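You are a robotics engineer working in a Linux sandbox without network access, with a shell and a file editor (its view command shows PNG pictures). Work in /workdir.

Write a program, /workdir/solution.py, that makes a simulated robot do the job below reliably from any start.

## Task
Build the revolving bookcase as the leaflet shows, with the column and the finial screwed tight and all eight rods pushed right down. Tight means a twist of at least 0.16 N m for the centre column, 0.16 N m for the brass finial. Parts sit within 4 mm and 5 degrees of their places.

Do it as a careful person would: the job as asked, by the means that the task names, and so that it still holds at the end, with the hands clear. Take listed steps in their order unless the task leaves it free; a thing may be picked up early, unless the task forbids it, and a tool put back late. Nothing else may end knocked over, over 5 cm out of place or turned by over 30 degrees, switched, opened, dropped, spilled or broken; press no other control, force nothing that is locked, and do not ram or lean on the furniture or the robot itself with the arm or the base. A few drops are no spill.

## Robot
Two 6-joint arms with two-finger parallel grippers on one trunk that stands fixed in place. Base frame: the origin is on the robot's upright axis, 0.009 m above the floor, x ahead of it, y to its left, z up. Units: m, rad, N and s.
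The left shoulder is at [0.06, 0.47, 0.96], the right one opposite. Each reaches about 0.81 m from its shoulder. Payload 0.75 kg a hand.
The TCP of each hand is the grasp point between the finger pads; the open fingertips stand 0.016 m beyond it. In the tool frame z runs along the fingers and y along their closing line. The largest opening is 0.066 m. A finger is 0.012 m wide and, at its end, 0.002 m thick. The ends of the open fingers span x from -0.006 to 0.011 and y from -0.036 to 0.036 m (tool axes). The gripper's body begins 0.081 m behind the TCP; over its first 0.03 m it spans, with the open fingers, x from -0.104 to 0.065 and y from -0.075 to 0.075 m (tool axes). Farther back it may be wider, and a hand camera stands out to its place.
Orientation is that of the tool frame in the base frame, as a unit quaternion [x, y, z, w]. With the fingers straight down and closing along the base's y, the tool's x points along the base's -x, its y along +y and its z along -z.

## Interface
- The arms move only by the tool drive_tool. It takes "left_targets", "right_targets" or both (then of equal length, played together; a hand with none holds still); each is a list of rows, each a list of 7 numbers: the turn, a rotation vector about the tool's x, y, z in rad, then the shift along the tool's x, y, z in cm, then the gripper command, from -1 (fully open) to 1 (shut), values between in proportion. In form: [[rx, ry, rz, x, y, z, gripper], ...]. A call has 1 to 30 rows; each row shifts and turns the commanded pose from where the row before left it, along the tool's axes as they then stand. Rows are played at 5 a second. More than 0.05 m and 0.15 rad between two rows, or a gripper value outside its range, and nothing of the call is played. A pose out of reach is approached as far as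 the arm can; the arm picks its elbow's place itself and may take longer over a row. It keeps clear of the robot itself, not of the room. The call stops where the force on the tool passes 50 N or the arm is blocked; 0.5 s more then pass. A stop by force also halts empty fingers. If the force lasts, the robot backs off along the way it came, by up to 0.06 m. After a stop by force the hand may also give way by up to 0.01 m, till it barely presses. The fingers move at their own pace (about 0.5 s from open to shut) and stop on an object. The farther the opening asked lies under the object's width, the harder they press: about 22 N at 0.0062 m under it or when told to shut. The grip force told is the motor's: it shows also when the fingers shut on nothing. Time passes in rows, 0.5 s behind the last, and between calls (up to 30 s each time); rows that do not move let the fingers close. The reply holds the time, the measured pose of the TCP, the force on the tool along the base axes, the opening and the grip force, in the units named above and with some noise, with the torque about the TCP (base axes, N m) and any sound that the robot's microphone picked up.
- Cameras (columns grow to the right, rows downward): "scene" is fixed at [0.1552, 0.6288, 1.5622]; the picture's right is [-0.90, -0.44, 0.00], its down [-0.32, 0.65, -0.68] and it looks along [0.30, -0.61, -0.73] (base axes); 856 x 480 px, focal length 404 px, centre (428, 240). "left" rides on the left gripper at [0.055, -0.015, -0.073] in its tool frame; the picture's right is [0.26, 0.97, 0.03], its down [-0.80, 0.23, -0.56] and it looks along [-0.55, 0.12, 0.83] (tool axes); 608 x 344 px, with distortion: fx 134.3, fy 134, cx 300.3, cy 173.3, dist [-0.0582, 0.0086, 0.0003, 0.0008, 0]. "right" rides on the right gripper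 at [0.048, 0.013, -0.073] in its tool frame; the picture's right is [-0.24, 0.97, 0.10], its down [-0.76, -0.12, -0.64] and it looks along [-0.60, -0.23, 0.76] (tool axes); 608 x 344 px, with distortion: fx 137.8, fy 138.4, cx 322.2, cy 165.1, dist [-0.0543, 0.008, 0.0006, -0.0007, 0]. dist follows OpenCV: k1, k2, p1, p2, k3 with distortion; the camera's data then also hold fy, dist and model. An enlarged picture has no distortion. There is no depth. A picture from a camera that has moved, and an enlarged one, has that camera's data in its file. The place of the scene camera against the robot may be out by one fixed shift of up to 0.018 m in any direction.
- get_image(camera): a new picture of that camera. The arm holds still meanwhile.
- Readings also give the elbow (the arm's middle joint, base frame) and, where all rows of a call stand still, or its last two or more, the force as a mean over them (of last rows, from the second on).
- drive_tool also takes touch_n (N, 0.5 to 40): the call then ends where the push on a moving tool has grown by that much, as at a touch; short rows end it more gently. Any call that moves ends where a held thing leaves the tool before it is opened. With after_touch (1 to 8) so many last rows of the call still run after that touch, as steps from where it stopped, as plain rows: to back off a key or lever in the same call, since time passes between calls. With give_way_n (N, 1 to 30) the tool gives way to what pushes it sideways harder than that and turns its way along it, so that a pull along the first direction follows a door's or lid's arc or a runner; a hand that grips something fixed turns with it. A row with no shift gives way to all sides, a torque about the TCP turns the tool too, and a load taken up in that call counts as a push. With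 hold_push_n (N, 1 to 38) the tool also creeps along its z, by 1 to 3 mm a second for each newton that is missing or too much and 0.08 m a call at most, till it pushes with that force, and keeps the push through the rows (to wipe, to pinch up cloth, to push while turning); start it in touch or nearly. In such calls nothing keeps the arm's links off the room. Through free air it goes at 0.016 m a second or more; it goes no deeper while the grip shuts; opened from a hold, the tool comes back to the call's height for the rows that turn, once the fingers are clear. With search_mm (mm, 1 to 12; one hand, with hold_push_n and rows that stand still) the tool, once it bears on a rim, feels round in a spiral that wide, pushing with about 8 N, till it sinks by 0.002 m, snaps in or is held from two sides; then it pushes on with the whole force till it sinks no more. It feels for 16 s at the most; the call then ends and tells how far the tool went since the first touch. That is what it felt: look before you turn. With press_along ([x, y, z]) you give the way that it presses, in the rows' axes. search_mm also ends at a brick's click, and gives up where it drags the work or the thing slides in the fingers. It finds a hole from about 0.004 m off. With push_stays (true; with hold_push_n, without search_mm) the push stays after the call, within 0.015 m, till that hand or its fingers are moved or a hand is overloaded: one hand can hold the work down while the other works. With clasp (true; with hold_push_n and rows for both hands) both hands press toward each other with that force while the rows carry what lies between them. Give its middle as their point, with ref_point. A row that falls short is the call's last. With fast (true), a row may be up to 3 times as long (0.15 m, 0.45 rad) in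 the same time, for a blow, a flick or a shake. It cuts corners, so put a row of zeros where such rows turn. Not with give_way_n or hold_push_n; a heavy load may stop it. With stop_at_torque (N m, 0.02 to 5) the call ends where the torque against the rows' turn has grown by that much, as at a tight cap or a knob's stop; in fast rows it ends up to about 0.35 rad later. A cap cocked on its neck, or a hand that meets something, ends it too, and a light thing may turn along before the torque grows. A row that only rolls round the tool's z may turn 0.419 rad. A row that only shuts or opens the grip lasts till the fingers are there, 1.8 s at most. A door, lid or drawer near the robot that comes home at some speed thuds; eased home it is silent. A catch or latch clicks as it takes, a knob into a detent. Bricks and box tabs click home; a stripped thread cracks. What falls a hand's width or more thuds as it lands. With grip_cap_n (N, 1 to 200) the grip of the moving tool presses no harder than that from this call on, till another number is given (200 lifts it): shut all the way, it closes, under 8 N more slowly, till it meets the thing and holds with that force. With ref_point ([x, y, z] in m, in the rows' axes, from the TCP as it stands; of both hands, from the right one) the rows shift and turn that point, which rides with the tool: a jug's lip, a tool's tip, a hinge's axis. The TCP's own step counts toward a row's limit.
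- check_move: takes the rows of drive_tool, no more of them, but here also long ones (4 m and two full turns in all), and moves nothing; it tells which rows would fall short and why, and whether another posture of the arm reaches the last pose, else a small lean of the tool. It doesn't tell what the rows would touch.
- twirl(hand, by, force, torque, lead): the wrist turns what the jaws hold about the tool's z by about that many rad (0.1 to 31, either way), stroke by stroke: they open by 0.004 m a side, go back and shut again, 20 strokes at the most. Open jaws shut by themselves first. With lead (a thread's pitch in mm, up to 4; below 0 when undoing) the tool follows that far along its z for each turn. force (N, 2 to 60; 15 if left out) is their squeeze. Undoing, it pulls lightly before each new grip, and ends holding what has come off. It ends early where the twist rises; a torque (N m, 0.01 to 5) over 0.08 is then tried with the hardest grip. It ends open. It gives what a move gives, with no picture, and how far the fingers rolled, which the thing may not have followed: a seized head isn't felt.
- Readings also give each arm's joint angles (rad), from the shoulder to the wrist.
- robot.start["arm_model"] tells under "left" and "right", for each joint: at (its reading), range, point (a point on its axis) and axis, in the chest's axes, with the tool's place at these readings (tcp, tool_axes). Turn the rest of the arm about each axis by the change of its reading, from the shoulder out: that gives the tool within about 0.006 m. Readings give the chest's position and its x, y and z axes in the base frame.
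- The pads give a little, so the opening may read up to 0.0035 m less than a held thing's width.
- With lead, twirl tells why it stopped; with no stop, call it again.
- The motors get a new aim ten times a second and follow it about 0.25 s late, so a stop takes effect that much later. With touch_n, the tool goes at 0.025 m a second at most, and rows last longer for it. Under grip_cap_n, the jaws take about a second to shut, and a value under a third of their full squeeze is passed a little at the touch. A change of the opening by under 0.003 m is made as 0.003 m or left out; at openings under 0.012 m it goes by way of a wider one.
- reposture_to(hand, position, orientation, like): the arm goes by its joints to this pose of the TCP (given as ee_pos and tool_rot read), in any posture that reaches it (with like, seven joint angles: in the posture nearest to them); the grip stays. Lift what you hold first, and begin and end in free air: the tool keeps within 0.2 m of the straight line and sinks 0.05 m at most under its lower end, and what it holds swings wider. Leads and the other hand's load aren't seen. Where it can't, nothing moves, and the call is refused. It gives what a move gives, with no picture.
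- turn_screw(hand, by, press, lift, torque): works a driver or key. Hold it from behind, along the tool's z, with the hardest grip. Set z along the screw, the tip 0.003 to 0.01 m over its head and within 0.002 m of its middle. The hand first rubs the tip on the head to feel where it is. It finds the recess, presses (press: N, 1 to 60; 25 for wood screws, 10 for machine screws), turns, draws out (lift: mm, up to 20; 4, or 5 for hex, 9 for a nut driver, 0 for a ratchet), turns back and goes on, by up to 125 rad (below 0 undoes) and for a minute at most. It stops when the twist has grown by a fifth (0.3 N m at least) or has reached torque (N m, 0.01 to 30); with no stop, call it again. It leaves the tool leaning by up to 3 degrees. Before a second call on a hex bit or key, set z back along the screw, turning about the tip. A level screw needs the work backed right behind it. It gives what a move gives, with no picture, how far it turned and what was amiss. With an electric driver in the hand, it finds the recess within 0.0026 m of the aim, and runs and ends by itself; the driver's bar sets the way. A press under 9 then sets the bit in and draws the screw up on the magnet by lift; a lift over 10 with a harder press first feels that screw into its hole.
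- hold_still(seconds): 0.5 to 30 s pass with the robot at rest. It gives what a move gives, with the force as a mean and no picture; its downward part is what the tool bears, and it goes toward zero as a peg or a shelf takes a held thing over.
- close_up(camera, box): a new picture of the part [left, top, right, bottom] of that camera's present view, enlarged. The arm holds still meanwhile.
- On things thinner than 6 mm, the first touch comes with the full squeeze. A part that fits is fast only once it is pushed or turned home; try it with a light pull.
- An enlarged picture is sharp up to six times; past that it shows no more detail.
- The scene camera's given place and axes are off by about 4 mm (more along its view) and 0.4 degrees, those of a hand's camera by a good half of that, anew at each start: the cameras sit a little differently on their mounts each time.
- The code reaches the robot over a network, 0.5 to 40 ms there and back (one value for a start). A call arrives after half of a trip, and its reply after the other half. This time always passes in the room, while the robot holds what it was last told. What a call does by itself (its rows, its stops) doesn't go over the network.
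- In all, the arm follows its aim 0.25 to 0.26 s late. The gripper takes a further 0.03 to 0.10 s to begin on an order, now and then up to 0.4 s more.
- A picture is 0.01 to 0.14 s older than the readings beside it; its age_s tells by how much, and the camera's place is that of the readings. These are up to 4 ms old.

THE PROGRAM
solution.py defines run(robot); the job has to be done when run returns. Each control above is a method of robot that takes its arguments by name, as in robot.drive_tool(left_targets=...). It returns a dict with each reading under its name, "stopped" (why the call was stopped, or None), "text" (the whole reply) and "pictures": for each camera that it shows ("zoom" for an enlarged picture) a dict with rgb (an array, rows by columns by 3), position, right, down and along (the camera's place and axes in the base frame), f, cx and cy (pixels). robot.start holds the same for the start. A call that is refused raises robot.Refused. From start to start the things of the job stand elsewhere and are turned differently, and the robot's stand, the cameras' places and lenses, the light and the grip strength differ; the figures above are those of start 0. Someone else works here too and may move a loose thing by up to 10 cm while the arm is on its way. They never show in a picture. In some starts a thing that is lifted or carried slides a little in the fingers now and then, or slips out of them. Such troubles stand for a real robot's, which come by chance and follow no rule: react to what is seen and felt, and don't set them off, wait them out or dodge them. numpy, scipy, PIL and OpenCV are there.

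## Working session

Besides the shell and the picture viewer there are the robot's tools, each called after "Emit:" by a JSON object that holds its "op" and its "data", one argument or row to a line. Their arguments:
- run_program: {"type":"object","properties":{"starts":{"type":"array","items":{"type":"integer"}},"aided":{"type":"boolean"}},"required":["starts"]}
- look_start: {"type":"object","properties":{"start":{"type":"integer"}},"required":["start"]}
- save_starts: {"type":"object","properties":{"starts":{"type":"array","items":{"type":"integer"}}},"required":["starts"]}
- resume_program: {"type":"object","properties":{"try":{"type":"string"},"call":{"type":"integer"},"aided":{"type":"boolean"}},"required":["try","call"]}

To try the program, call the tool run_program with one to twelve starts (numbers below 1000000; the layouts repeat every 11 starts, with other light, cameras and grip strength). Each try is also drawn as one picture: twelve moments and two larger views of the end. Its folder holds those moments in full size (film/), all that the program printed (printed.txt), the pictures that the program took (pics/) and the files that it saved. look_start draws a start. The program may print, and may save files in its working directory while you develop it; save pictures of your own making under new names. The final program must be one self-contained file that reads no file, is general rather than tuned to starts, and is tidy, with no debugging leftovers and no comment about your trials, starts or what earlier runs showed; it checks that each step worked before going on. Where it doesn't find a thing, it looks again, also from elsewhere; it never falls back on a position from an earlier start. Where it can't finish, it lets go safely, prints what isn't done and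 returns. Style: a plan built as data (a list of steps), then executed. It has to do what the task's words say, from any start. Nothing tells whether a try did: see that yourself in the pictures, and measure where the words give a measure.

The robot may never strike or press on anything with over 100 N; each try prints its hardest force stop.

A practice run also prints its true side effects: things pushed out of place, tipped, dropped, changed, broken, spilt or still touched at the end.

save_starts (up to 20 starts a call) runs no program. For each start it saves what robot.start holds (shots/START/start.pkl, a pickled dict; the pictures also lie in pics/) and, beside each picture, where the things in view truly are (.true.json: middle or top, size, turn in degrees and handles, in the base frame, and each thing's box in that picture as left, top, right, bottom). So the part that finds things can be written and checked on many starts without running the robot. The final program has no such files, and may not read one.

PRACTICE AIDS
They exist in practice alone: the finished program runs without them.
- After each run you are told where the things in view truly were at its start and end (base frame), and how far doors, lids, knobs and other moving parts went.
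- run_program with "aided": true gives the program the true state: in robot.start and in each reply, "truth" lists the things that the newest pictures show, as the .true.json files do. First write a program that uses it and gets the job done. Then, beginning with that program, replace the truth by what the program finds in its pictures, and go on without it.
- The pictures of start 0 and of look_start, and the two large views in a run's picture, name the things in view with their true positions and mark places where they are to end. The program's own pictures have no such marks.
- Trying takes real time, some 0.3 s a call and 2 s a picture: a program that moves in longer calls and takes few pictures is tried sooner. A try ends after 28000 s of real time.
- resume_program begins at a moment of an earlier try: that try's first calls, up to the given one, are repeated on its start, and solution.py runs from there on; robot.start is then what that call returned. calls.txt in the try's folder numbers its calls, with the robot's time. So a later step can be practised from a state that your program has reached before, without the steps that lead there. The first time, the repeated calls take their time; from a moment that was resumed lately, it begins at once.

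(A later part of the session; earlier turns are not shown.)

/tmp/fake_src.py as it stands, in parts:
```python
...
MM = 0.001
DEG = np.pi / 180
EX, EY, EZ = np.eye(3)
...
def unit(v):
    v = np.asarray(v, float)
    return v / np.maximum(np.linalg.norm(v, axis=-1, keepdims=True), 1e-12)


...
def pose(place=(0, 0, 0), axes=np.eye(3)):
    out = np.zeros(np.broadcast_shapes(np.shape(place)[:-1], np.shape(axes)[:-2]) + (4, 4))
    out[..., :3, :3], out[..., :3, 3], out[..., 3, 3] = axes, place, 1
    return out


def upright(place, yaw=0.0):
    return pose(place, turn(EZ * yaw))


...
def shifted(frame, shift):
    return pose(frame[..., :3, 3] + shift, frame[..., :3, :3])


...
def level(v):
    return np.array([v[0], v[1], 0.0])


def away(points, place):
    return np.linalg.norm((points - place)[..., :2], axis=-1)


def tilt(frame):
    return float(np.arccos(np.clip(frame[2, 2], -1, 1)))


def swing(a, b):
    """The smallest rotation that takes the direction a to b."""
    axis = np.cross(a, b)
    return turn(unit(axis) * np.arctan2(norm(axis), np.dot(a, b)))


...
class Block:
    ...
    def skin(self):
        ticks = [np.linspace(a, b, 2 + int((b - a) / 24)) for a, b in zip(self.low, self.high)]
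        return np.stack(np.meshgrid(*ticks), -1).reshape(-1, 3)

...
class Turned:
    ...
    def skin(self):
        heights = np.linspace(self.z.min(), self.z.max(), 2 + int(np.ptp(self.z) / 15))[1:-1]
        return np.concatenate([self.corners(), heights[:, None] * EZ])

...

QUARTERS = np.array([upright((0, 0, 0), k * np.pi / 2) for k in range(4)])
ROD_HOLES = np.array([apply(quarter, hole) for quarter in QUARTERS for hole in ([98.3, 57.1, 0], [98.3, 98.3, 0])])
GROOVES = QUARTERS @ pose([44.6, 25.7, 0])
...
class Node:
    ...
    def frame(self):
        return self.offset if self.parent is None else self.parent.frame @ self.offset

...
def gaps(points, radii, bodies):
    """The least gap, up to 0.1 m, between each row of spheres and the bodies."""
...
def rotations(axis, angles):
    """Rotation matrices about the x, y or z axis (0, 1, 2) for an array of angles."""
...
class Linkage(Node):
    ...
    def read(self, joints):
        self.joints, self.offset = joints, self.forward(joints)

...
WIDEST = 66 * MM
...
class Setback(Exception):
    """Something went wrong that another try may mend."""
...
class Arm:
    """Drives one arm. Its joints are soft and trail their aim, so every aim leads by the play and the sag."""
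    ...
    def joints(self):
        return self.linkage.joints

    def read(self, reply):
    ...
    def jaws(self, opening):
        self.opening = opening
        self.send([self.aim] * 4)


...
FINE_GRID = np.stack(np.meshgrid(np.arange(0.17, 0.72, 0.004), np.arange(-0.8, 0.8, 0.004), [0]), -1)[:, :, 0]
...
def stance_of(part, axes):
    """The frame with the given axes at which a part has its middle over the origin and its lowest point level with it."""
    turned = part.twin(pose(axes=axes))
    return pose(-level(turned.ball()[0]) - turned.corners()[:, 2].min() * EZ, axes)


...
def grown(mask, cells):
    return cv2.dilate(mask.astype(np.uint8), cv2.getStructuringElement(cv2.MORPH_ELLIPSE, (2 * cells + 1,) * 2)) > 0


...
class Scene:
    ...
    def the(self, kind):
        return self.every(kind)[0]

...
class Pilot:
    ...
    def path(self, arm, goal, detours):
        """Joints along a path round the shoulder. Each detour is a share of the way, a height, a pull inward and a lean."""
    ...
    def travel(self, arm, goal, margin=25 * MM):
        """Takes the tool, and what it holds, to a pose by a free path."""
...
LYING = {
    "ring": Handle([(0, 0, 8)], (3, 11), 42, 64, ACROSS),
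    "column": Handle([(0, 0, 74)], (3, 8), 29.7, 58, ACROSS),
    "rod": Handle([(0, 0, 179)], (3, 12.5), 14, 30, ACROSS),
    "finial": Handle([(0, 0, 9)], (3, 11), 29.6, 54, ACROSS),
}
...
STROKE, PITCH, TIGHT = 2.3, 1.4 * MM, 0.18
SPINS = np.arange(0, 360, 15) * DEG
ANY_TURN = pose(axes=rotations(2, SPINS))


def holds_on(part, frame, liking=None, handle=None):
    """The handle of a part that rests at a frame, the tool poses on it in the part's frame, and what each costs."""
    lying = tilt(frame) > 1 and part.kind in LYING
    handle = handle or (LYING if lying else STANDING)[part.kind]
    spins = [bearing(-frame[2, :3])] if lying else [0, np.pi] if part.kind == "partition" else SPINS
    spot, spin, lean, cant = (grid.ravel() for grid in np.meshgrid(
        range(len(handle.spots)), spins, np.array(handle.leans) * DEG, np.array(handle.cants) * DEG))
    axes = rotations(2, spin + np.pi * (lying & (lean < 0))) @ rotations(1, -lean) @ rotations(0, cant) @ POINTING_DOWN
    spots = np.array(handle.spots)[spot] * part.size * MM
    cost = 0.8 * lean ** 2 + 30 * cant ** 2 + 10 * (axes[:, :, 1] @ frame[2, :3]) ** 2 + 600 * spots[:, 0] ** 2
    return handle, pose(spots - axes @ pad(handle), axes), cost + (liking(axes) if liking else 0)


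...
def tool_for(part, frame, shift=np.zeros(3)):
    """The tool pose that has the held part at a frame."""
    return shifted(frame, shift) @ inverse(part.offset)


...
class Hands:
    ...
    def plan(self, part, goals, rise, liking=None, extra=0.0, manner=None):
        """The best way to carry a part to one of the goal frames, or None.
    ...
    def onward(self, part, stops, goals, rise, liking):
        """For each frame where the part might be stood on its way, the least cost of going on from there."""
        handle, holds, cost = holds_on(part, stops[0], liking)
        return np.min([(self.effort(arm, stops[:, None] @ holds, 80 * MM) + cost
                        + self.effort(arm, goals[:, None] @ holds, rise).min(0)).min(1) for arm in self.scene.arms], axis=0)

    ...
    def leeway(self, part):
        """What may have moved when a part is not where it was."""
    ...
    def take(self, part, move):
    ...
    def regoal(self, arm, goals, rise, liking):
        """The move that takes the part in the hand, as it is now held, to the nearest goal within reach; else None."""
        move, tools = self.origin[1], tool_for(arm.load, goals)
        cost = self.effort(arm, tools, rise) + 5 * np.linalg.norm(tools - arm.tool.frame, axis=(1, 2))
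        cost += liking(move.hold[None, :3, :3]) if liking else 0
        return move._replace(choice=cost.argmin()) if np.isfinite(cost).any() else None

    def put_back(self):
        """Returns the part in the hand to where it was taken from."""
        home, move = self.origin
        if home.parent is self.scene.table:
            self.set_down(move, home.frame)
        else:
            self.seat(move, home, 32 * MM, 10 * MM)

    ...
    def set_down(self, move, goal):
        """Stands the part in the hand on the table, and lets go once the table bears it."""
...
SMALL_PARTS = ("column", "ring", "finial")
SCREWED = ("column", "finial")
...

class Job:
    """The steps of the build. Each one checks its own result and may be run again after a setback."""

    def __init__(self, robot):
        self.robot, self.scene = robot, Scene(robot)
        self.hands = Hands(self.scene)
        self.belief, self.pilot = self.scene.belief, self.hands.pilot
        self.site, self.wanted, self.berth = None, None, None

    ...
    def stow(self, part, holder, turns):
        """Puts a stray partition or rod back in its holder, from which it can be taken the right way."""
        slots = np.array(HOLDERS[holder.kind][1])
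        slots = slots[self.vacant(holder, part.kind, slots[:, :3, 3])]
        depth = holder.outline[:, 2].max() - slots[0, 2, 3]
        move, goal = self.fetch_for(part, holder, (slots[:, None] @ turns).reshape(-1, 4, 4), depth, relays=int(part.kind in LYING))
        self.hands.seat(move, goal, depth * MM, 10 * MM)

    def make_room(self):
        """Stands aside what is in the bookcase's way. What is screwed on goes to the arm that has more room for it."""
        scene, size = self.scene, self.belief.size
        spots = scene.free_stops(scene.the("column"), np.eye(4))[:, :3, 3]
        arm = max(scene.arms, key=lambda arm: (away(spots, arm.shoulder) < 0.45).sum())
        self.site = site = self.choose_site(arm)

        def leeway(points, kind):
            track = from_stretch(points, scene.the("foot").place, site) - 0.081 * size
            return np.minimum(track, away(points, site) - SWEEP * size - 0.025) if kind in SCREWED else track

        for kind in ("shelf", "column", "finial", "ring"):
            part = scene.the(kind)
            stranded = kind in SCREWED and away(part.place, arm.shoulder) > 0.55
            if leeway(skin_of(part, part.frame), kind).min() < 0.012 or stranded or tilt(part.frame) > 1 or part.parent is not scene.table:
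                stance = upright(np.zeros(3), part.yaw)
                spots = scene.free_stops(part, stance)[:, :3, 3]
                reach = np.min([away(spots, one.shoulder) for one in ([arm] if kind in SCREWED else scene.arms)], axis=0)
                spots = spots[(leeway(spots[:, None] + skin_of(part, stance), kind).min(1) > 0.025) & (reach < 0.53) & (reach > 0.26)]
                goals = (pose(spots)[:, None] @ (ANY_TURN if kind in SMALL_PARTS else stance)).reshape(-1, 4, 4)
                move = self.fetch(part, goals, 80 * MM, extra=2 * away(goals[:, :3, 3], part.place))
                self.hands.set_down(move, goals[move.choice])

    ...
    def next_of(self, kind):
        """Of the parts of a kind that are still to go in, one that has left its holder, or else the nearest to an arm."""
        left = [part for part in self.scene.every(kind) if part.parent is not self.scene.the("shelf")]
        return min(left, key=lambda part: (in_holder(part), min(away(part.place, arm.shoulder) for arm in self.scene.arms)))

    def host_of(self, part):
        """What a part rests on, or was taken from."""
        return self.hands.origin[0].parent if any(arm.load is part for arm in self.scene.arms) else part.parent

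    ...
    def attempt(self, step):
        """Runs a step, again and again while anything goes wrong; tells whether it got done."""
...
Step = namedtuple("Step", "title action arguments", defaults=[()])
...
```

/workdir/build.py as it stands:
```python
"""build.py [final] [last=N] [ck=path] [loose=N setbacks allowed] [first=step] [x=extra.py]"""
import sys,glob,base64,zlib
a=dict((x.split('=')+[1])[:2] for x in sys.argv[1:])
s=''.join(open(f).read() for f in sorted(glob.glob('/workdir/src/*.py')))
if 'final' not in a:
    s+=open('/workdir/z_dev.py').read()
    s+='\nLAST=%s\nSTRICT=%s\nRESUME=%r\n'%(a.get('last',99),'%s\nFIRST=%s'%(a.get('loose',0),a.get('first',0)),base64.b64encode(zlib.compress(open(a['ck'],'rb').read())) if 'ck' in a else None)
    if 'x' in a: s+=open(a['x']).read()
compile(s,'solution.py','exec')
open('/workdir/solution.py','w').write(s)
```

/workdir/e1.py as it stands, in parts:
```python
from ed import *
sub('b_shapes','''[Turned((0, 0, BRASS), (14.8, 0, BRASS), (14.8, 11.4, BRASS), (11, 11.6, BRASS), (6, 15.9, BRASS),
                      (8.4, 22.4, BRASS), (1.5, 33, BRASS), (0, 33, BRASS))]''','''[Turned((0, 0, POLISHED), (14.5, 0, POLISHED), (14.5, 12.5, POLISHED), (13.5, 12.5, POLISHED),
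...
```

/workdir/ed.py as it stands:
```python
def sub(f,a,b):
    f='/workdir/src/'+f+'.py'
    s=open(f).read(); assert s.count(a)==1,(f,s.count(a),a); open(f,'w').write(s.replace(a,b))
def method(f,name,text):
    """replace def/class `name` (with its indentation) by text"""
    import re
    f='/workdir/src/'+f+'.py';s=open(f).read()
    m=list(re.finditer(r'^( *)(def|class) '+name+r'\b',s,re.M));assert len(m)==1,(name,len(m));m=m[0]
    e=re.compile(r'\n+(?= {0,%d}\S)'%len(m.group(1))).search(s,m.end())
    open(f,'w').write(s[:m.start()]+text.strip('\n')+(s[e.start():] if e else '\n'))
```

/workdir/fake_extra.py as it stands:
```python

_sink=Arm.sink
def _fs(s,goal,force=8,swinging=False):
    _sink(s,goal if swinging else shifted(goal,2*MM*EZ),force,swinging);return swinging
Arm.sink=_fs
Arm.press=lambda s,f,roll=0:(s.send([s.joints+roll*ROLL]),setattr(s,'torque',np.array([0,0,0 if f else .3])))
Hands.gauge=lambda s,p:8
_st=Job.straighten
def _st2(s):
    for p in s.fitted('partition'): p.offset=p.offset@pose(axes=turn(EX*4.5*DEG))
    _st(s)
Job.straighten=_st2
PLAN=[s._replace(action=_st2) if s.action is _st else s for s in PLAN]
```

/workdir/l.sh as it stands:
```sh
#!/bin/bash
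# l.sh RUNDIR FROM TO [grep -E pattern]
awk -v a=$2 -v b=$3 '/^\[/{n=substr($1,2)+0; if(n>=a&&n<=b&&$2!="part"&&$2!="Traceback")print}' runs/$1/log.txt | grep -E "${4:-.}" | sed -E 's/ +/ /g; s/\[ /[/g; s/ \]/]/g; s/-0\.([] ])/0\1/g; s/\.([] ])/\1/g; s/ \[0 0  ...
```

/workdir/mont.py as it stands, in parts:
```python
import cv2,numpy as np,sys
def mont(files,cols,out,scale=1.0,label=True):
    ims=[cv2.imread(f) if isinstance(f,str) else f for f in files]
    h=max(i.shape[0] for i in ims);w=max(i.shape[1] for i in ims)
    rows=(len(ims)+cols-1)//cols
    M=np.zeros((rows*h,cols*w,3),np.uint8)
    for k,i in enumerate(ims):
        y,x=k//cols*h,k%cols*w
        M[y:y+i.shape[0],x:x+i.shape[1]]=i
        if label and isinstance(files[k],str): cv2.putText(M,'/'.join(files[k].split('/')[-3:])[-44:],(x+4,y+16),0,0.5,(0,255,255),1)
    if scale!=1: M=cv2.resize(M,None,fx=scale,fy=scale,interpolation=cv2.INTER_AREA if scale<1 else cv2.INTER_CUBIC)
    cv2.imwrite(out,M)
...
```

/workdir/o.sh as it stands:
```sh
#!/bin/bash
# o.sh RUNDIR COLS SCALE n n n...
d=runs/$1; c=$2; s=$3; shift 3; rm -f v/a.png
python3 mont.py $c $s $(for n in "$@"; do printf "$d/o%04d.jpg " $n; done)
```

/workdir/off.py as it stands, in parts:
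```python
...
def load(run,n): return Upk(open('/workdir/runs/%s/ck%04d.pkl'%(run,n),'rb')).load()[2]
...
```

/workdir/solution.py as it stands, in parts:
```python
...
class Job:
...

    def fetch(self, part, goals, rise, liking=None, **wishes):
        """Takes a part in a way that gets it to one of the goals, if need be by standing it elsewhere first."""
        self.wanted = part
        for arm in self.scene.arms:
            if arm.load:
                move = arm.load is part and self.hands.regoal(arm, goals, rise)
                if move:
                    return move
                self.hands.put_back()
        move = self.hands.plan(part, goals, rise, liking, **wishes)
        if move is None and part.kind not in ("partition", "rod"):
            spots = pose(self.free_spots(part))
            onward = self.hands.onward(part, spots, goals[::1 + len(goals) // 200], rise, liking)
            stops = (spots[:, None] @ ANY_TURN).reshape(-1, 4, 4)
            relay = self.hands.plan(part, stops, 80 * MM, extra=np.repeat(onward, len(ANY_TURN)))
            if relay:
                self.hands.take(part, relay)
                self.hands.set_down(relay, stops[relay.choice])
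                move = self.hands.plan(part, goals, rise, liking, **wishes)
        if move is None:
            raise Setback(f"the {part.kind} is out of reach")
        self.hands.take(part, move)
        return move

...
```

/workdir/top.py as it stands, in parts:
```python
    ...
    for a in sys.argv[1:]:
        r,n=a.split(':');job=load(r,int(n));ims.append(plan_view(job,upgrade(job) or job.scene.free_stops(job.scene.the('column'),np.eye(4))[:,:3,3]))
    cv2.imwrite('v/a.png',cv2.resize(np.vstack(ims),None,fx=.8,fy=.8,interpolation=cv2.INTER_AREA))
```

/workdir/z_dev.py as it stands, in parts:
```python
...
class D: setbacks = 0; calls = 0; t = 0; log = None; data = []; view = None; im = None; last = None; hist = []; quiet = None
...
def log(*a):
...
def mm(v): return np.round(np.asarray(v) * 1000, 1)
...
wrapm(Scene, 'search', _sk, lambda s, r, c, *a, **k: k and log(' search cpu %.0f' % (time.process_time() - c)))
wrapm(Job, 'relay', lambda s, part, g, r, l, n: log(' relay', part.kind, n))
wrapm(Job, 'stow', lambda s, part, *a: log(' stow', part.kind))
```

View /workdir/v/a.png

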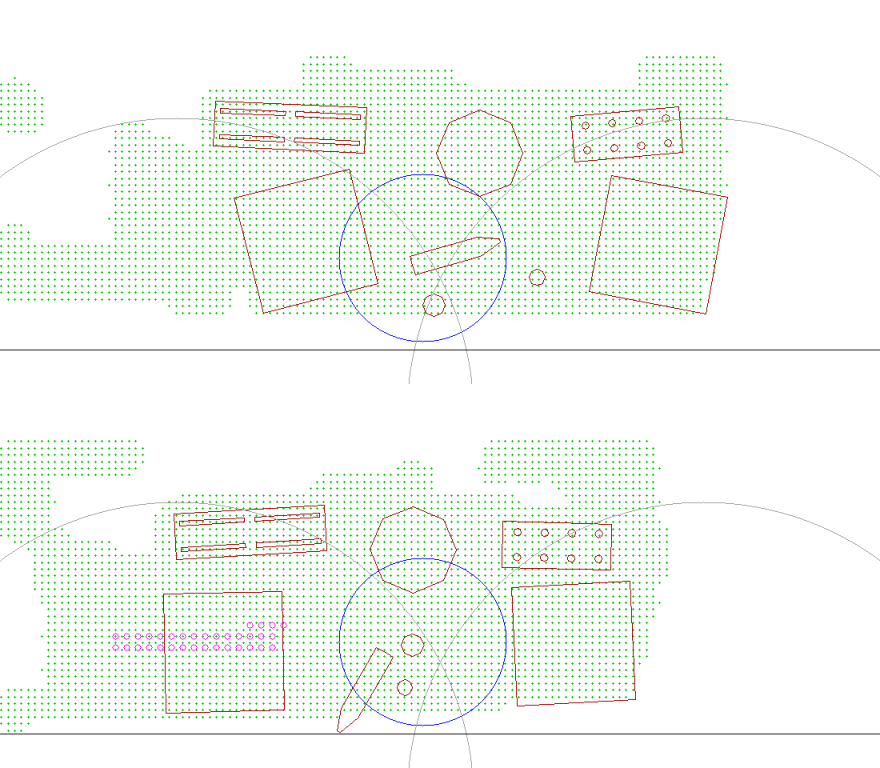

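```bash
cd /workdir && cat > e5.py <<'E'
from ed import *
method('f_scene','free_stops','''
    def free_stops(self, part, axes=np.eye(3)):
        """Frames at which a part can rest on the mapped table, clear of the others, with the given axes turned any way."""
        surface, gap = np.uint8(~grown(~self.mapped, 2)), (15 if part.kind in ("shelf", "top") else 37) * MM
        others, stops = [other for other in self.parts if other is not part], []
        for stance in ANY_TURN @ stance_of(part, axes):
            points = skin_of(part, stance)
            shadow = cv2.fillConvexPoly(np.zeros((91, 91), np.uint8), cv2.convexHull(np.int32(45.5 + points[:, :2] / 0.004)), 1)
            inside = cv2.erode(surface, shadow, borderValue=0) & (FINE_GRID[..., 0] + points[:, 0].min() - gap > 0.185)
            spots = FINE_GRID[::5, ::5][inside[::5, ::5] > 0] + self.height * EZ
            stops.append(shifted(stance, spots[gaps(spots[:, None] + points, 0, others) > gap]))
        return np.concatenate(stops)
''')
sub('h_hands','''SPINS = np.arange(0, 360, 15) * DEG
ANY_TURN = pose(axes=rotations(2, SPINS))
''','')
sub('b_shapes','''QUARTERS = np.array([upright((0, 0, 0), k * np.pi / 2) for k in range(4)])
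''','''SPINS = np.arange(0, 360, 15) * DEG
ANY_TURN = np.array([upright((0, 0, 0), spin) for spin in SPINS])
QUARTERS = ANY_TURN[::6]
''')
method('i_job','fetch','''
    def fetch(self, part, goals, rise, liking=None, **wishes):
        """Takes a part in a way that gets it to one of the goals, if need be by setting it down elsewhere first."""
        self.wanted, self.berth = part, None
        for arm in self.scene.arms:
            if arm.load:
                move = arm.load is part and self.hands.regoal(arm, goals, rise, liking)
                if move:
                    return move
                self.hands.put_back()
        for relays in (2, 1, 0):
            move = self.hands.plan(part, goals, rise, liking, **wishes)
            if move:
                self.hands.take(part, move)
                return move
            if not (relays and part.parent is self.scene.table and self.relay(part, goals, rise, liking)):
                raise Setback(f"the {part.kind} is out of reach")
''')
method('i_job','relay','''
    def relay(self, part, goals, rise, liking):
        """Stands a part where it can be taken on to the goals, or else lays it where it can be stood up; tells whether it did."""
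        attitudes = [np.eye(3)] * (part.kind not in ("partition", "rod"))
        if lies(part, part.frame):
            attitudes.append(swing(part.axis, unit(level(part.axis))) @ part.frame[:3, :3])
        for axes in attitudes:
            stops = some_of(self.scene.free_stops(part, axes), 3000)
            extra = self.hands.onward(part, stops, some_of(goals, 200), rise, liking) + away(stops[:, :3, 3], part.place)
            move = self.hands.plan(part, stops, 80 * MM, extra=extra)
            if move:
                self.hands.take(part, move)
                self.hands.set_down(move, stops[move.choice])
                return True
            goals, rise, liking = stops[np.isfinite(extra)], 80 * MM, None
        return False
''')
sub('i_job','depth, relays=int(part.kind in LYING))','depth)')
sub('i_job','class Job:','''def some_of(frames, count):
    return np.random.default_rng(0).permutation(frames)[:count]


class Job:''')
sub('h_hands','''    lying = tilt(frame) > 1 and part.kind in LYING
''','''    lying = lies(part, frame)
''')
sub('h_hands','def holds_on(','''def lies(part, frame):
    return part.kind in LYING and tilt(frame) > 1


def holds_on(''')
sub('h_hands','''        handle, holds, cost = holds_on(part, stops[0], liking)
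''','''        if not (len(stops) and len(goals)):
            return np.full(len(stops), np.inf)
        _, holds, cost = holds_on(part, stops[0], liking)
''')
sub('i_job','scene.free_stops(scene.the("column"), np.eye(4))','scene.free_stops(scene.the("column"))')
sub('i_job','''                stance = upright(np.zeros(3), part.yaw)
                spots = scene.free_stops(part, stance)[:, :3, 3]
                reach = np.min([away(spots, one.shoulder) for one in ([arm] if kind in SCREWED else scene.arms)], axis=0)
                spots = spots[(leeway(spots[:, None] + skin_of(part, stance), kind).min(1) > 0.025) & (reach < 0.53) & (reach > 0.26)]
                goals = (pose(spots)[:, None] @ (ANY_TURN if kind in SMALL_PARTS else stance)).reshape(-1, 4, 4)
''','''                stops = scene.free_stops(part)
                reach = np.min([away(stops[:, :3, 3], one.shoulder) for one in ([arm] if kind in SCREWED else scene.arms)], axis=0)
                goals = stops[(leeway(skin_of(part, stops), kind).min(1) > 0.025) & (reach < 0.53) & (reach > 0.26)]
''')
sub('i_job','or tilt(part.frame) > 1 or part.parent','or lies(part, part.frame) or part.parent')
method('b_tree','skin_of','''
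def skin_of(part, frames):
    """Points all over a part that stands at a frame, or at each of several."""
    points = np.concatenate([shape.skin() for shape in part.shapes]) * part.size * MM
    return points @ np.swapaxes(frames[..., :3, :3], -1, -2) + frames[..., None, :3, 3]
''')
s=open('top.py').read().replace(",np.eye(4))[:,:3,3]",")[:,:3,3]");open('top.py','w').write(s)
E
python3 e5.py; (timeout 500 python3 fake.py runs/029_start105/ck0130.pkl & timeout 500 python3 fake.py ck/s10/ck0000.pkl; wait);  grep -hE "relay|take|STEP" /tmp/fake/029_start105/log.txt | head -7;  grep -hE "relay|take|STEP" /tmp/fake/s10/log.txt | head -12
```

```text
runs/029_start105/ck0130.pkl 3 make room TypeError("<lambda>() missing 1 required positional argument: 'n'") [340.2  32.  738.1]

  File "/workdir/fake.py", line 32, in <module>
    for i,s in list(enumerate(PLAN))[first:]: traced(i,s).action(job,*s.arguments)
                                              ~~~~~~~~~~~~~~~~~~^^^^^^^^^^^^^^^^^^
  File "/tmp/fake_src.py", line 2497, in act
    try: return step.action(job, *a)
                ~~~~~~~~~~~^^^^^^^^^
  File "/tmp/fake_src.py", line 2146, in make_room
    move = self.fetch(part, goals, 80 * MM, extra=2 * away(goals[:, :3, 3], part.place))
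  File "/tmp/fake_src.py", line 2101, in fetch
    if not (relays and part.parent is self.scene.table and self.relay(part, goals, rise, liking)):
                                                           ~~~~~~~~~~^^^^^^^^^^^^^^^^^^^^^^^^^^^
  File "/tmp/fake_src.py", line 2442, in g
    c = before(s, *a, **k) if before else None
        ~~~~~~^^^^^^^^^^^^
TypeError: <lambda>() missing 1 required positional argument: 'n'

ck/s10/ck0000.pkl ok 757 cpu 37 [340.1  32.  737.1]
[130] STEP 3 make room t 0 cpu 0
    if not (relays and part.parent is self.scene.table and self.relay(part, goals, rise, liking)):
    if not (relays and part.parent is self.scene.table and self.relay(part, goals, rise, liking)):
[0] STEP 3 make room t 0 cpu 0
[0]  take shelf [370.3 239.5 737.1] left 0.05 dir [   0.    0. -100.] [ 2.6 -1.5 37. ]
[16]  take column [327.   49.5 754.3] left 3.85 dir [100.  -0.  -0.] [-8.   0.  74.2]
[32]  take finial [ 305.  -173.   737.1] left 3.71 dir [ 13. -48. -87.] [-1.5  5.4 18.5]
[52]  take ring [255.3  11.9 737.1] right 1.53 dir [   0.    0. -100.] [ 1.5  2.6 18.8]
[69] STEP 4 foot within reach t 177 cpu 16
[69]  take foot [526.9 -70.4 737.1] right 0.11 dir [ 17.  30. -94.] [-0.1 -0.1 52.5]
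[86] STEP 5 ring on the spindle t 216 cpu 16
[86]  take ring [270.  -80.  737.1] right 0.91 dir [  9.  15. -98.] [ 0.3  0.6 19.1]
[111] STEP 6 shelf on the spindle t 268 cpu 16
[111]  take shelf [390.  240.  737.1] left 0.0 dir [   0.    0. -100.] [ 2.6 -1.5 37. ]
[137] STEP 7 column screwed tight t 328 cpu 16
```

```bash
cd /workdir && sed -i "s/lambda s, part, g, r, l, n: log(' relay', part.kind, n)/lambda s, part, *a: log(' relay', part.kind)/" z_dev.py && cat > xd.py <<'E'

# ---- test of the recovery: the program itself opens its fingers on the way
DROPS = {'ring': [1, .6], 'shelf': [1, .9], 'column': [1, .5], 'finial': [1, .9]}
_follow = Arm.follow
def _f(s, path, trust=.6, stride=6 * MM):
    if not hasattr(D, 'rng'): D.rng = np.random.default_rng(int(abs(s.joints[0]) * 1e6))
    d = s.load and stride > 30 * MM and DROPS.get(s.load.kind)
    if d and d[0] and D.rng.random() < d[1]:
        d[0] -= 1
        k = int(D.rng.uniform(*(d[2:] or (0.1, 0.95))) * len(path)) + 1
        _follow(s, path[:k], trust, stride)
        log('DROP', s.load.kind, mm(s.load.place))
        with contextlib.suppress(Setback): s.jaws(min(s.width + 14 * MM, WIDEST))
        s.jaws(0)
        raise Setback('test drop')
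    return _follow(s, path, trust, stride)
Arm.follow = _f
E
cat xd.py > xe.py; cat >> xe.py <<'E'
def rod_test(job):
    sc = job.scene
    rod = job.next_of('rod')
    if job.host_of(rod) is sc.table:
        return job.stow(rod, sc.the('stand'), ANY_TURN)
    if DROPS['rod'][0]:
        goals = pose([0.235, -0.01, sc.height + 0.225]) @ ANY_TURN
        move = job.fetch(rod, goals, 0.03)
        job.pilot.travel(move.arm, tool_for(rod, goals[move.choice]))
def carry_test(job, kind, z):
    sc = job.scene; p = sc.the(kind)
    if DROPS[kind][0]:
        D.home = p.frame
        goals = pose(job.site + z * EZ) @ ANY_TURN
        move = job.fetch(p, goals, 0.02)
        job.pilot.travel(move.arm, tool_for(p, goals[move.choice]))
    goals = D.home @ (QUARTERS if kind == 'top' else ANY_TURN)
    move = job.fetch(p, goals, 0.05)
    job.hands.set_down(move, goals[move.choice])
def extra(job):
    for kind, step in [('rod', Step('rod test', rod_test))] * 2 + [('top', Step('top test', carry_test, ('top', 0.2))), ('column', Step('column test', carry_test, ('column', 0.11)))]:
        if job.hands.lost is not None or any(p.kind == 'rod' and p.parent is job.scene.table for p in job.scene.parts):
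            job.hands.lost = None
            if job.wanted.kind == 'rod': job.scene.parts.remove(job.wanted)
        DROPS.clear(); DROPS[kind] = [1, 1, 0.3, 0.9]; D.setbacks = 0
        try: log('RESULT', kind, job.attempt(traced(90, step)))
        except Abort as e: log('RESULT', kind, e)
def _tr(i, step, t=traced):
    s = t(i, step)
    def act(job, *a):
        r = s.action(job, *a); D.setbacks = 0; return r
    return s._replace(action=act)
traced = _tr
E
python3 build.py last=7 loose=6 x=xe.py
```

```text
(no output)
```

Emit:
{"op": "run_program", "data": {
  "starts": [104,109]
}}

```text
start 104: the program ran to its end; ended at 1217 s after 480 calls; force stops 0; side effects: none; picture: runs/030_start104/film.png
truly, at the start (base frame, m): bookcase foot middle [0.541, -0.154, 0.789], turned -99.0 degrees; bearing ring middle [0.383, -0.139, 0.751], turned -19.0 degrees; grooved shelf middle [0.367, 0.204, 0.766], turned -79.0 degrees; partition middle [0.597, 0.195, 0.83], turned -109.0 degrees; partition middle [0.641, 0.18, 0.83], turned -109.0 degrees; partition middle [0.553, 0.068, 0.83], turned -109.0 degrees; partition middle [0.597, 0.053, 0.83], turned -109.0 degrees; top board middle [0.391, -0.406, 0.76], turned -84.0 degrees; gallery rod middle [0.558, -0.291, 0.843], turned -96.0 degrees; gallery rod middle [0.602, -0.296, 0.843], turned -96.0 degrees; gallery rod middle [0.556, -0.338, 0.843], turned -96.0 degrees; gallery rod middle [0.597, -0.345, 0.843], turned -96.0 degrees; gallery rod middle [0.551, -0.389, 0.843], turned -96.0 degrees; gallery rod middle [0.592, -0.392, 0.843], turned -96.0 degrees; gallery rod middle [0.546, -0.434, 0.843], turned -96.0 degrees; gallery rod middle [0.588, -0.438, 0.843], turned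 -96.0 degrees
truly, at the end (base frame, m): bookcase foot middle [0.541, -0.154, 0.789], turned -99.0 degrees; bearing ring middle [0.383, -0.139, 0.751], turned -19.0 degrees; grooved shelf middle [0.389, 0.226, 0.766], turned -98.0 degrees; partition middle [0.597, 0.195, 0.83], turned -109.0 degrees; partition middle [0.641, 0.18, 0.83], turned -109.0 degrees; partition middle [0.553, 0.068, 0.83], turned -109.0 degrees; partition middle [0.597, 0.053, 0.83], turned -109.0 degrees; top board middle [0.391, -0.406, 0.76], turned -84.0 degrees; gallery rod middle [0.558, -0.291, 0.843], turned -96.0 degrees; gallery rod middle [0.602, -0.296, 0.843], turned -96.0 degrees; gallery rod middle [0.556, -0.338, 0.843], turned -96.0 degrees; gallery rod middle [0.597, -0.345, 0.843], turned -96.0 degrees; gallery rod middle [0.551, -0.389, 0.843], turned -96.0 degrees; gallery rod middle [0.592, -0.392, 0.843], turned -96.0 degrees; gallery rod middle [0.546, -0.434, 0.843], turned -96.0 degrees; gallery rod middle [0.588, -0.438, 0.843], turned -96.0 degrees
make room: test drop
make room: the shelf is nowhere to be seen
FAILED Abort('the shelf is nowhere to be seen')

start 109: the program ran to its end; ended at 765 s after 326 calls; force stops 0; side effects: none; picture: runs/030_start109/film.png
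truly, at the start (base frame, m): bookcase foot middle [0.534, -0.046, 0.774], turned 46.0 degrees; bearing ring middle [0.254, 0.04, 0.735], turned 62.0 degrees; grooved shelf middle [0.373, 0.274, 0.75], turned -76.0 degrees; partition middle [0.563, 0.374, 0.816], turned -93.0 degrees; partition middle [0.61, 0.372, 0.816], turned -93.0 degrees; partition middle [0.556, 0.236, 0.816], turned -93.0 degrees; partition middle [0.604, 0.233, 0.816], turned -93.0 degrees; top board middle [0.366, -0.375, 0.744], turned -101.0 degrees; gallery rod middle [0.539, -0.246, 0.83], turned -85.0 degrees; gallery rod middle [0.585, -0.243, 0.83], turned -85.0 degrees; gallery rod middle [0.543, -0.296, 0.83], turned -85.0 degrees; gallery rod middle [0.589, -0.292, 0.83], turned -85.0 degrees; gallery rod middle [0.547, -0.345, 0.83], turned -85.0 degrees; gallery rod middle [0.593, -0.342, 0.83], turned -85.0 degrees; gallery rod middle [0.552, -0.395, 0.83], turned -85.0 degrees; gallery rod middle [0.597, -0.391, 0.83], turned -85.0 degrees
truly, at the end (base frame, m): bookcase foot middle [0.534, -0.046, 0.774], turned 46.0 degrees; bearing ring middle [0.254, 0.04, 0.735], turned 62.0 degrees; grooved shelf middle [0.373, 0.273, 0.75], turned -76.0 degrees; partition middle [0.563, 0.374, 0.816], turned -93.0 degrees; partition middle [0.61, 0.372, 0.816], turned -93.0 degrees; partition middle [0.556, 0.236, 0.816], turned -93.0 degrees; partition middle [0.604, 0.233, 0.816], turned -93.0 degrees; top board middle [0.366, -0.375, 0.744], turned -101.0 degrees; gallery rod middle [0.539, -0.246, 0.83], turned -85.0 degrees; gallery rod middle [0.585, -0.243, 0.83], turned -85.0 degrees; gallery rod middle [0.543, -0.296, 0.83], turned -85.0 degrees; gallery rod middle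 [0.589, -0.292, 0.83], turned -85.0 degrees; gallery rod middle [0.547, -0.345, 0.83], turned -85.0 degrees; gallery rod middle [0.593, -0.342, 0.83], turned -85.0 degrees; gallery rod middle [0.552, -0.395, 0.83], turned -85.0 degrees; gallery rod middle [0.597, -0.391, 0.83], turned -85.0 degrees
make room: test drop
make room: the finial is nowhere to be seen
FAILED Abort('the finial is nowhere to be seen')
```

```bash
cd /workdir; ./l.sh 030_start104 130 235 'obs|gauged|SETB|STEP|search|DROP|BUG' | head -50;  ./l.sh 030_start109 130 330 'SETB|STEP|search|DROP|BUG|take'
```

```text
[130] obs left shelf .91 (.91 n270 s2.0) [.6 .4 -.4] [.1 -.5 .1]
[131] obs scene shelf .90 (.90 n273 s1.4) [-.1 0 0] [-.1 0 0]
[132] DROP shelf [381.6 229.1 785.3]
[134] SETBACK test drop _f <- travel <- set_down <- make_room <- act
[142] search shelf ('.91', array([380.9, 230.5, 743.8]), 82, 0, .962)
[142] search cpu 2
[142] obs scene shelf .91 (.91 n655 s.2) [.3 -.1 -1]
[143] obs left shelf .96 (.96 n271 s.8) [-.7 -1.6 2.9] [.1 0 .1]
[144] obs scene shelf .92 (.92 n651 s2.4) [-.2 1.3 -.3]
[145] obs right shelf 1.00 (1.00 n84 s.7) [.1 0 -.3]
[148] obs left shelf .93 (.93 n375 s1.5) [.2 .3 -.5]
[153] obs right shelf .93 (.93 n456 s2.1) [-.1 .3 -.3]
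[158] obs left shelf .93 (.93 n277 s1.0) [-.1 .1 .1]
[163] obs right shelf .90 (.90 n424 s1.4) [0 .1 -.1]
[169] search shelf ('.93', array([379.6, 230.1, 745.3]), 82, 0, .963)
[169] search cpu 5
[169] obs left shelf .93 (.93 n305 s.1) [.1 -.1 -.5]
[170] obs left shelf .92 (.92 n293 s.2) [0 -.1 .1]
[171] obs scene shelf .89 (.89 n268 s1.6) [.2 .5 .1] [0 .1 0]
[172] obs right shelf .99 (.99 n74 s.8) [.1 -.1 -.4]
[174] obs left shelf .97 (.97 n259 s1.1) [.2 .1 -.3] [0 -.1 0]
[179] obs right shelf .93 (.93 n466 s1.7) [.1 .1 -.3] [.1 0 0]
[183] obs left shelf .94 (.94 n409 s1.3) [0 0 .1]
[187] obs right shelf .94 (.94 n469 s1.0) [0 .1 -.1]
[193] search shelf ('.91', array([378 , 231.9, 750.9]), 172, 0, .958)
[193] search cpu 14
[193] obs scene shelf .91 (.91 n655 s.9) [1.6 -.7 -5.2]
[194] obs left shelf .95 (.95 n268 s.3) [1.2 -1.6 -1]
[195] obs scene shelf .91 (.91 n651 s2.1) [-.7 .9 .1]
[196] obs right shelf .93 (.93 n469 s1.6) [0 .1 -.6] [.1 .1 0]
[201] obs left shelf .96 (.96 n266 s1.3) [.1 .2 -.2]
[206] obs right shelf .93 (.93 n461 s1.1) [0 0 -.2]
[211] obs left shelf .93 (.93 n373 s.4)
[216] obs right shelf .94 (.94 n476 s.8)
[223] search shelf ('.86', array([379.5, 230.1, 743.8]), 82, 0, .964)
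[223] search cpu 6
[223] obs left shelf .86 (.86 n298 s.0) [0 0 -.3]
[224] obs left shelf .91 (.91 n264 s.1) [0 0 .1]
[225] obs scene shelf .88 (.88 n265 s1.5) [.4 .3 .2]
[226] obs right shelf 1.00 (1.00 n79 s.5) [0 0 .1]
[228] obs left shelf .95 (.95 n339 s1.8) [.2 .2 .1] [0 -.1 .1]
[233] obs right shelf .94 (.94 n504 s1.3) [0 .1 0]
[147] take finial [300.9 -149.9 729.3] left 3.18 dir [13 -48 -87] [-1.5 5.4 18.7]
[165] DROP finial [314.9 410.2 820]
[167] SETBACK test drop _f <- travel <- set_down <- make_room <- act
[172] search finial None
[172] search cpu 0
[178] search finial ('.89', array([313.6, 404.6, 742.5]), 0, 78, .995)
[178] search cpu 7
[201] search finial None
[201] search cpu 15
[211] search finial None
[211] search cpu 7
[218] search finial None
[218] search cpu 7
[226] search finial ('.73', array([314.1, 404.3, 748.1]), -1, 93, .996)
[226] search cpu 6
[252] search finial None
[252] search cpu 6
[257] search finial None
[257] search cpu 13
[257] SETBACK in recover the finial is nowhere to be seen seek <- trace <- recover <- _rec
[263] search finial None
[263] search cpu 0
[269] search finial ('.82', array([313 , 404.4, 745.8]), 0, 77, .998)
[269] search cpu 7
[291] search finial None
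[291] search cpu 14
[300] search finial None
[300] search cpu 7
[307] search finial None
[307] search cpu 6
[314] search finial None
[314] search cpu 6
[321] search finial None
[321] search cpu 7
[326] search finial None
[326] search cpu 13
[326] SETBACK in recover the finial is nowhere to be seen seek <- trace <- recover <- _rec
```

```bash
cd /workdir && ./l.sh 030_start109 178 200 'obs'; ./o.sh 030_start109 3 1 178 $(./l.sh 030_start109 182 200 'obs left' | tr -d '[]' | cut -d' ' -f1 | head -2); cp v/a.png v/b.png; python3 top.py 030_start104:134 030_start109:167
```

```text
[178] obs left finial .82 (.82 n76 s.6) [-1 -.2 3.2] [-.2 0 .1]
[179] obs left finial .81 (.81 n78 s.5) [-.1 0 1.4] [-.2 0 .1]
[179] obs finial out of sight
[180] obs right finial .79 (.79 n55 s1.4) [1.2 -.2 -4.3] [-.3 0 -.1]
[182] obs left finial .64 (.64 n107 s1.3) (.73 n110 s1.3) [-.3 -.2 1.3] [.2 0 .3]
[186] obs right finial .80 (.80 n132 s1.6) [.1 0 .1] [0 0 -.1]
[191] obs left finial .94 (.94 n114 s1.6) [.1 -.1 -.2] [-.3 .1 0]
[196] obs right finial .86 (.86 n141 s1.2)
```

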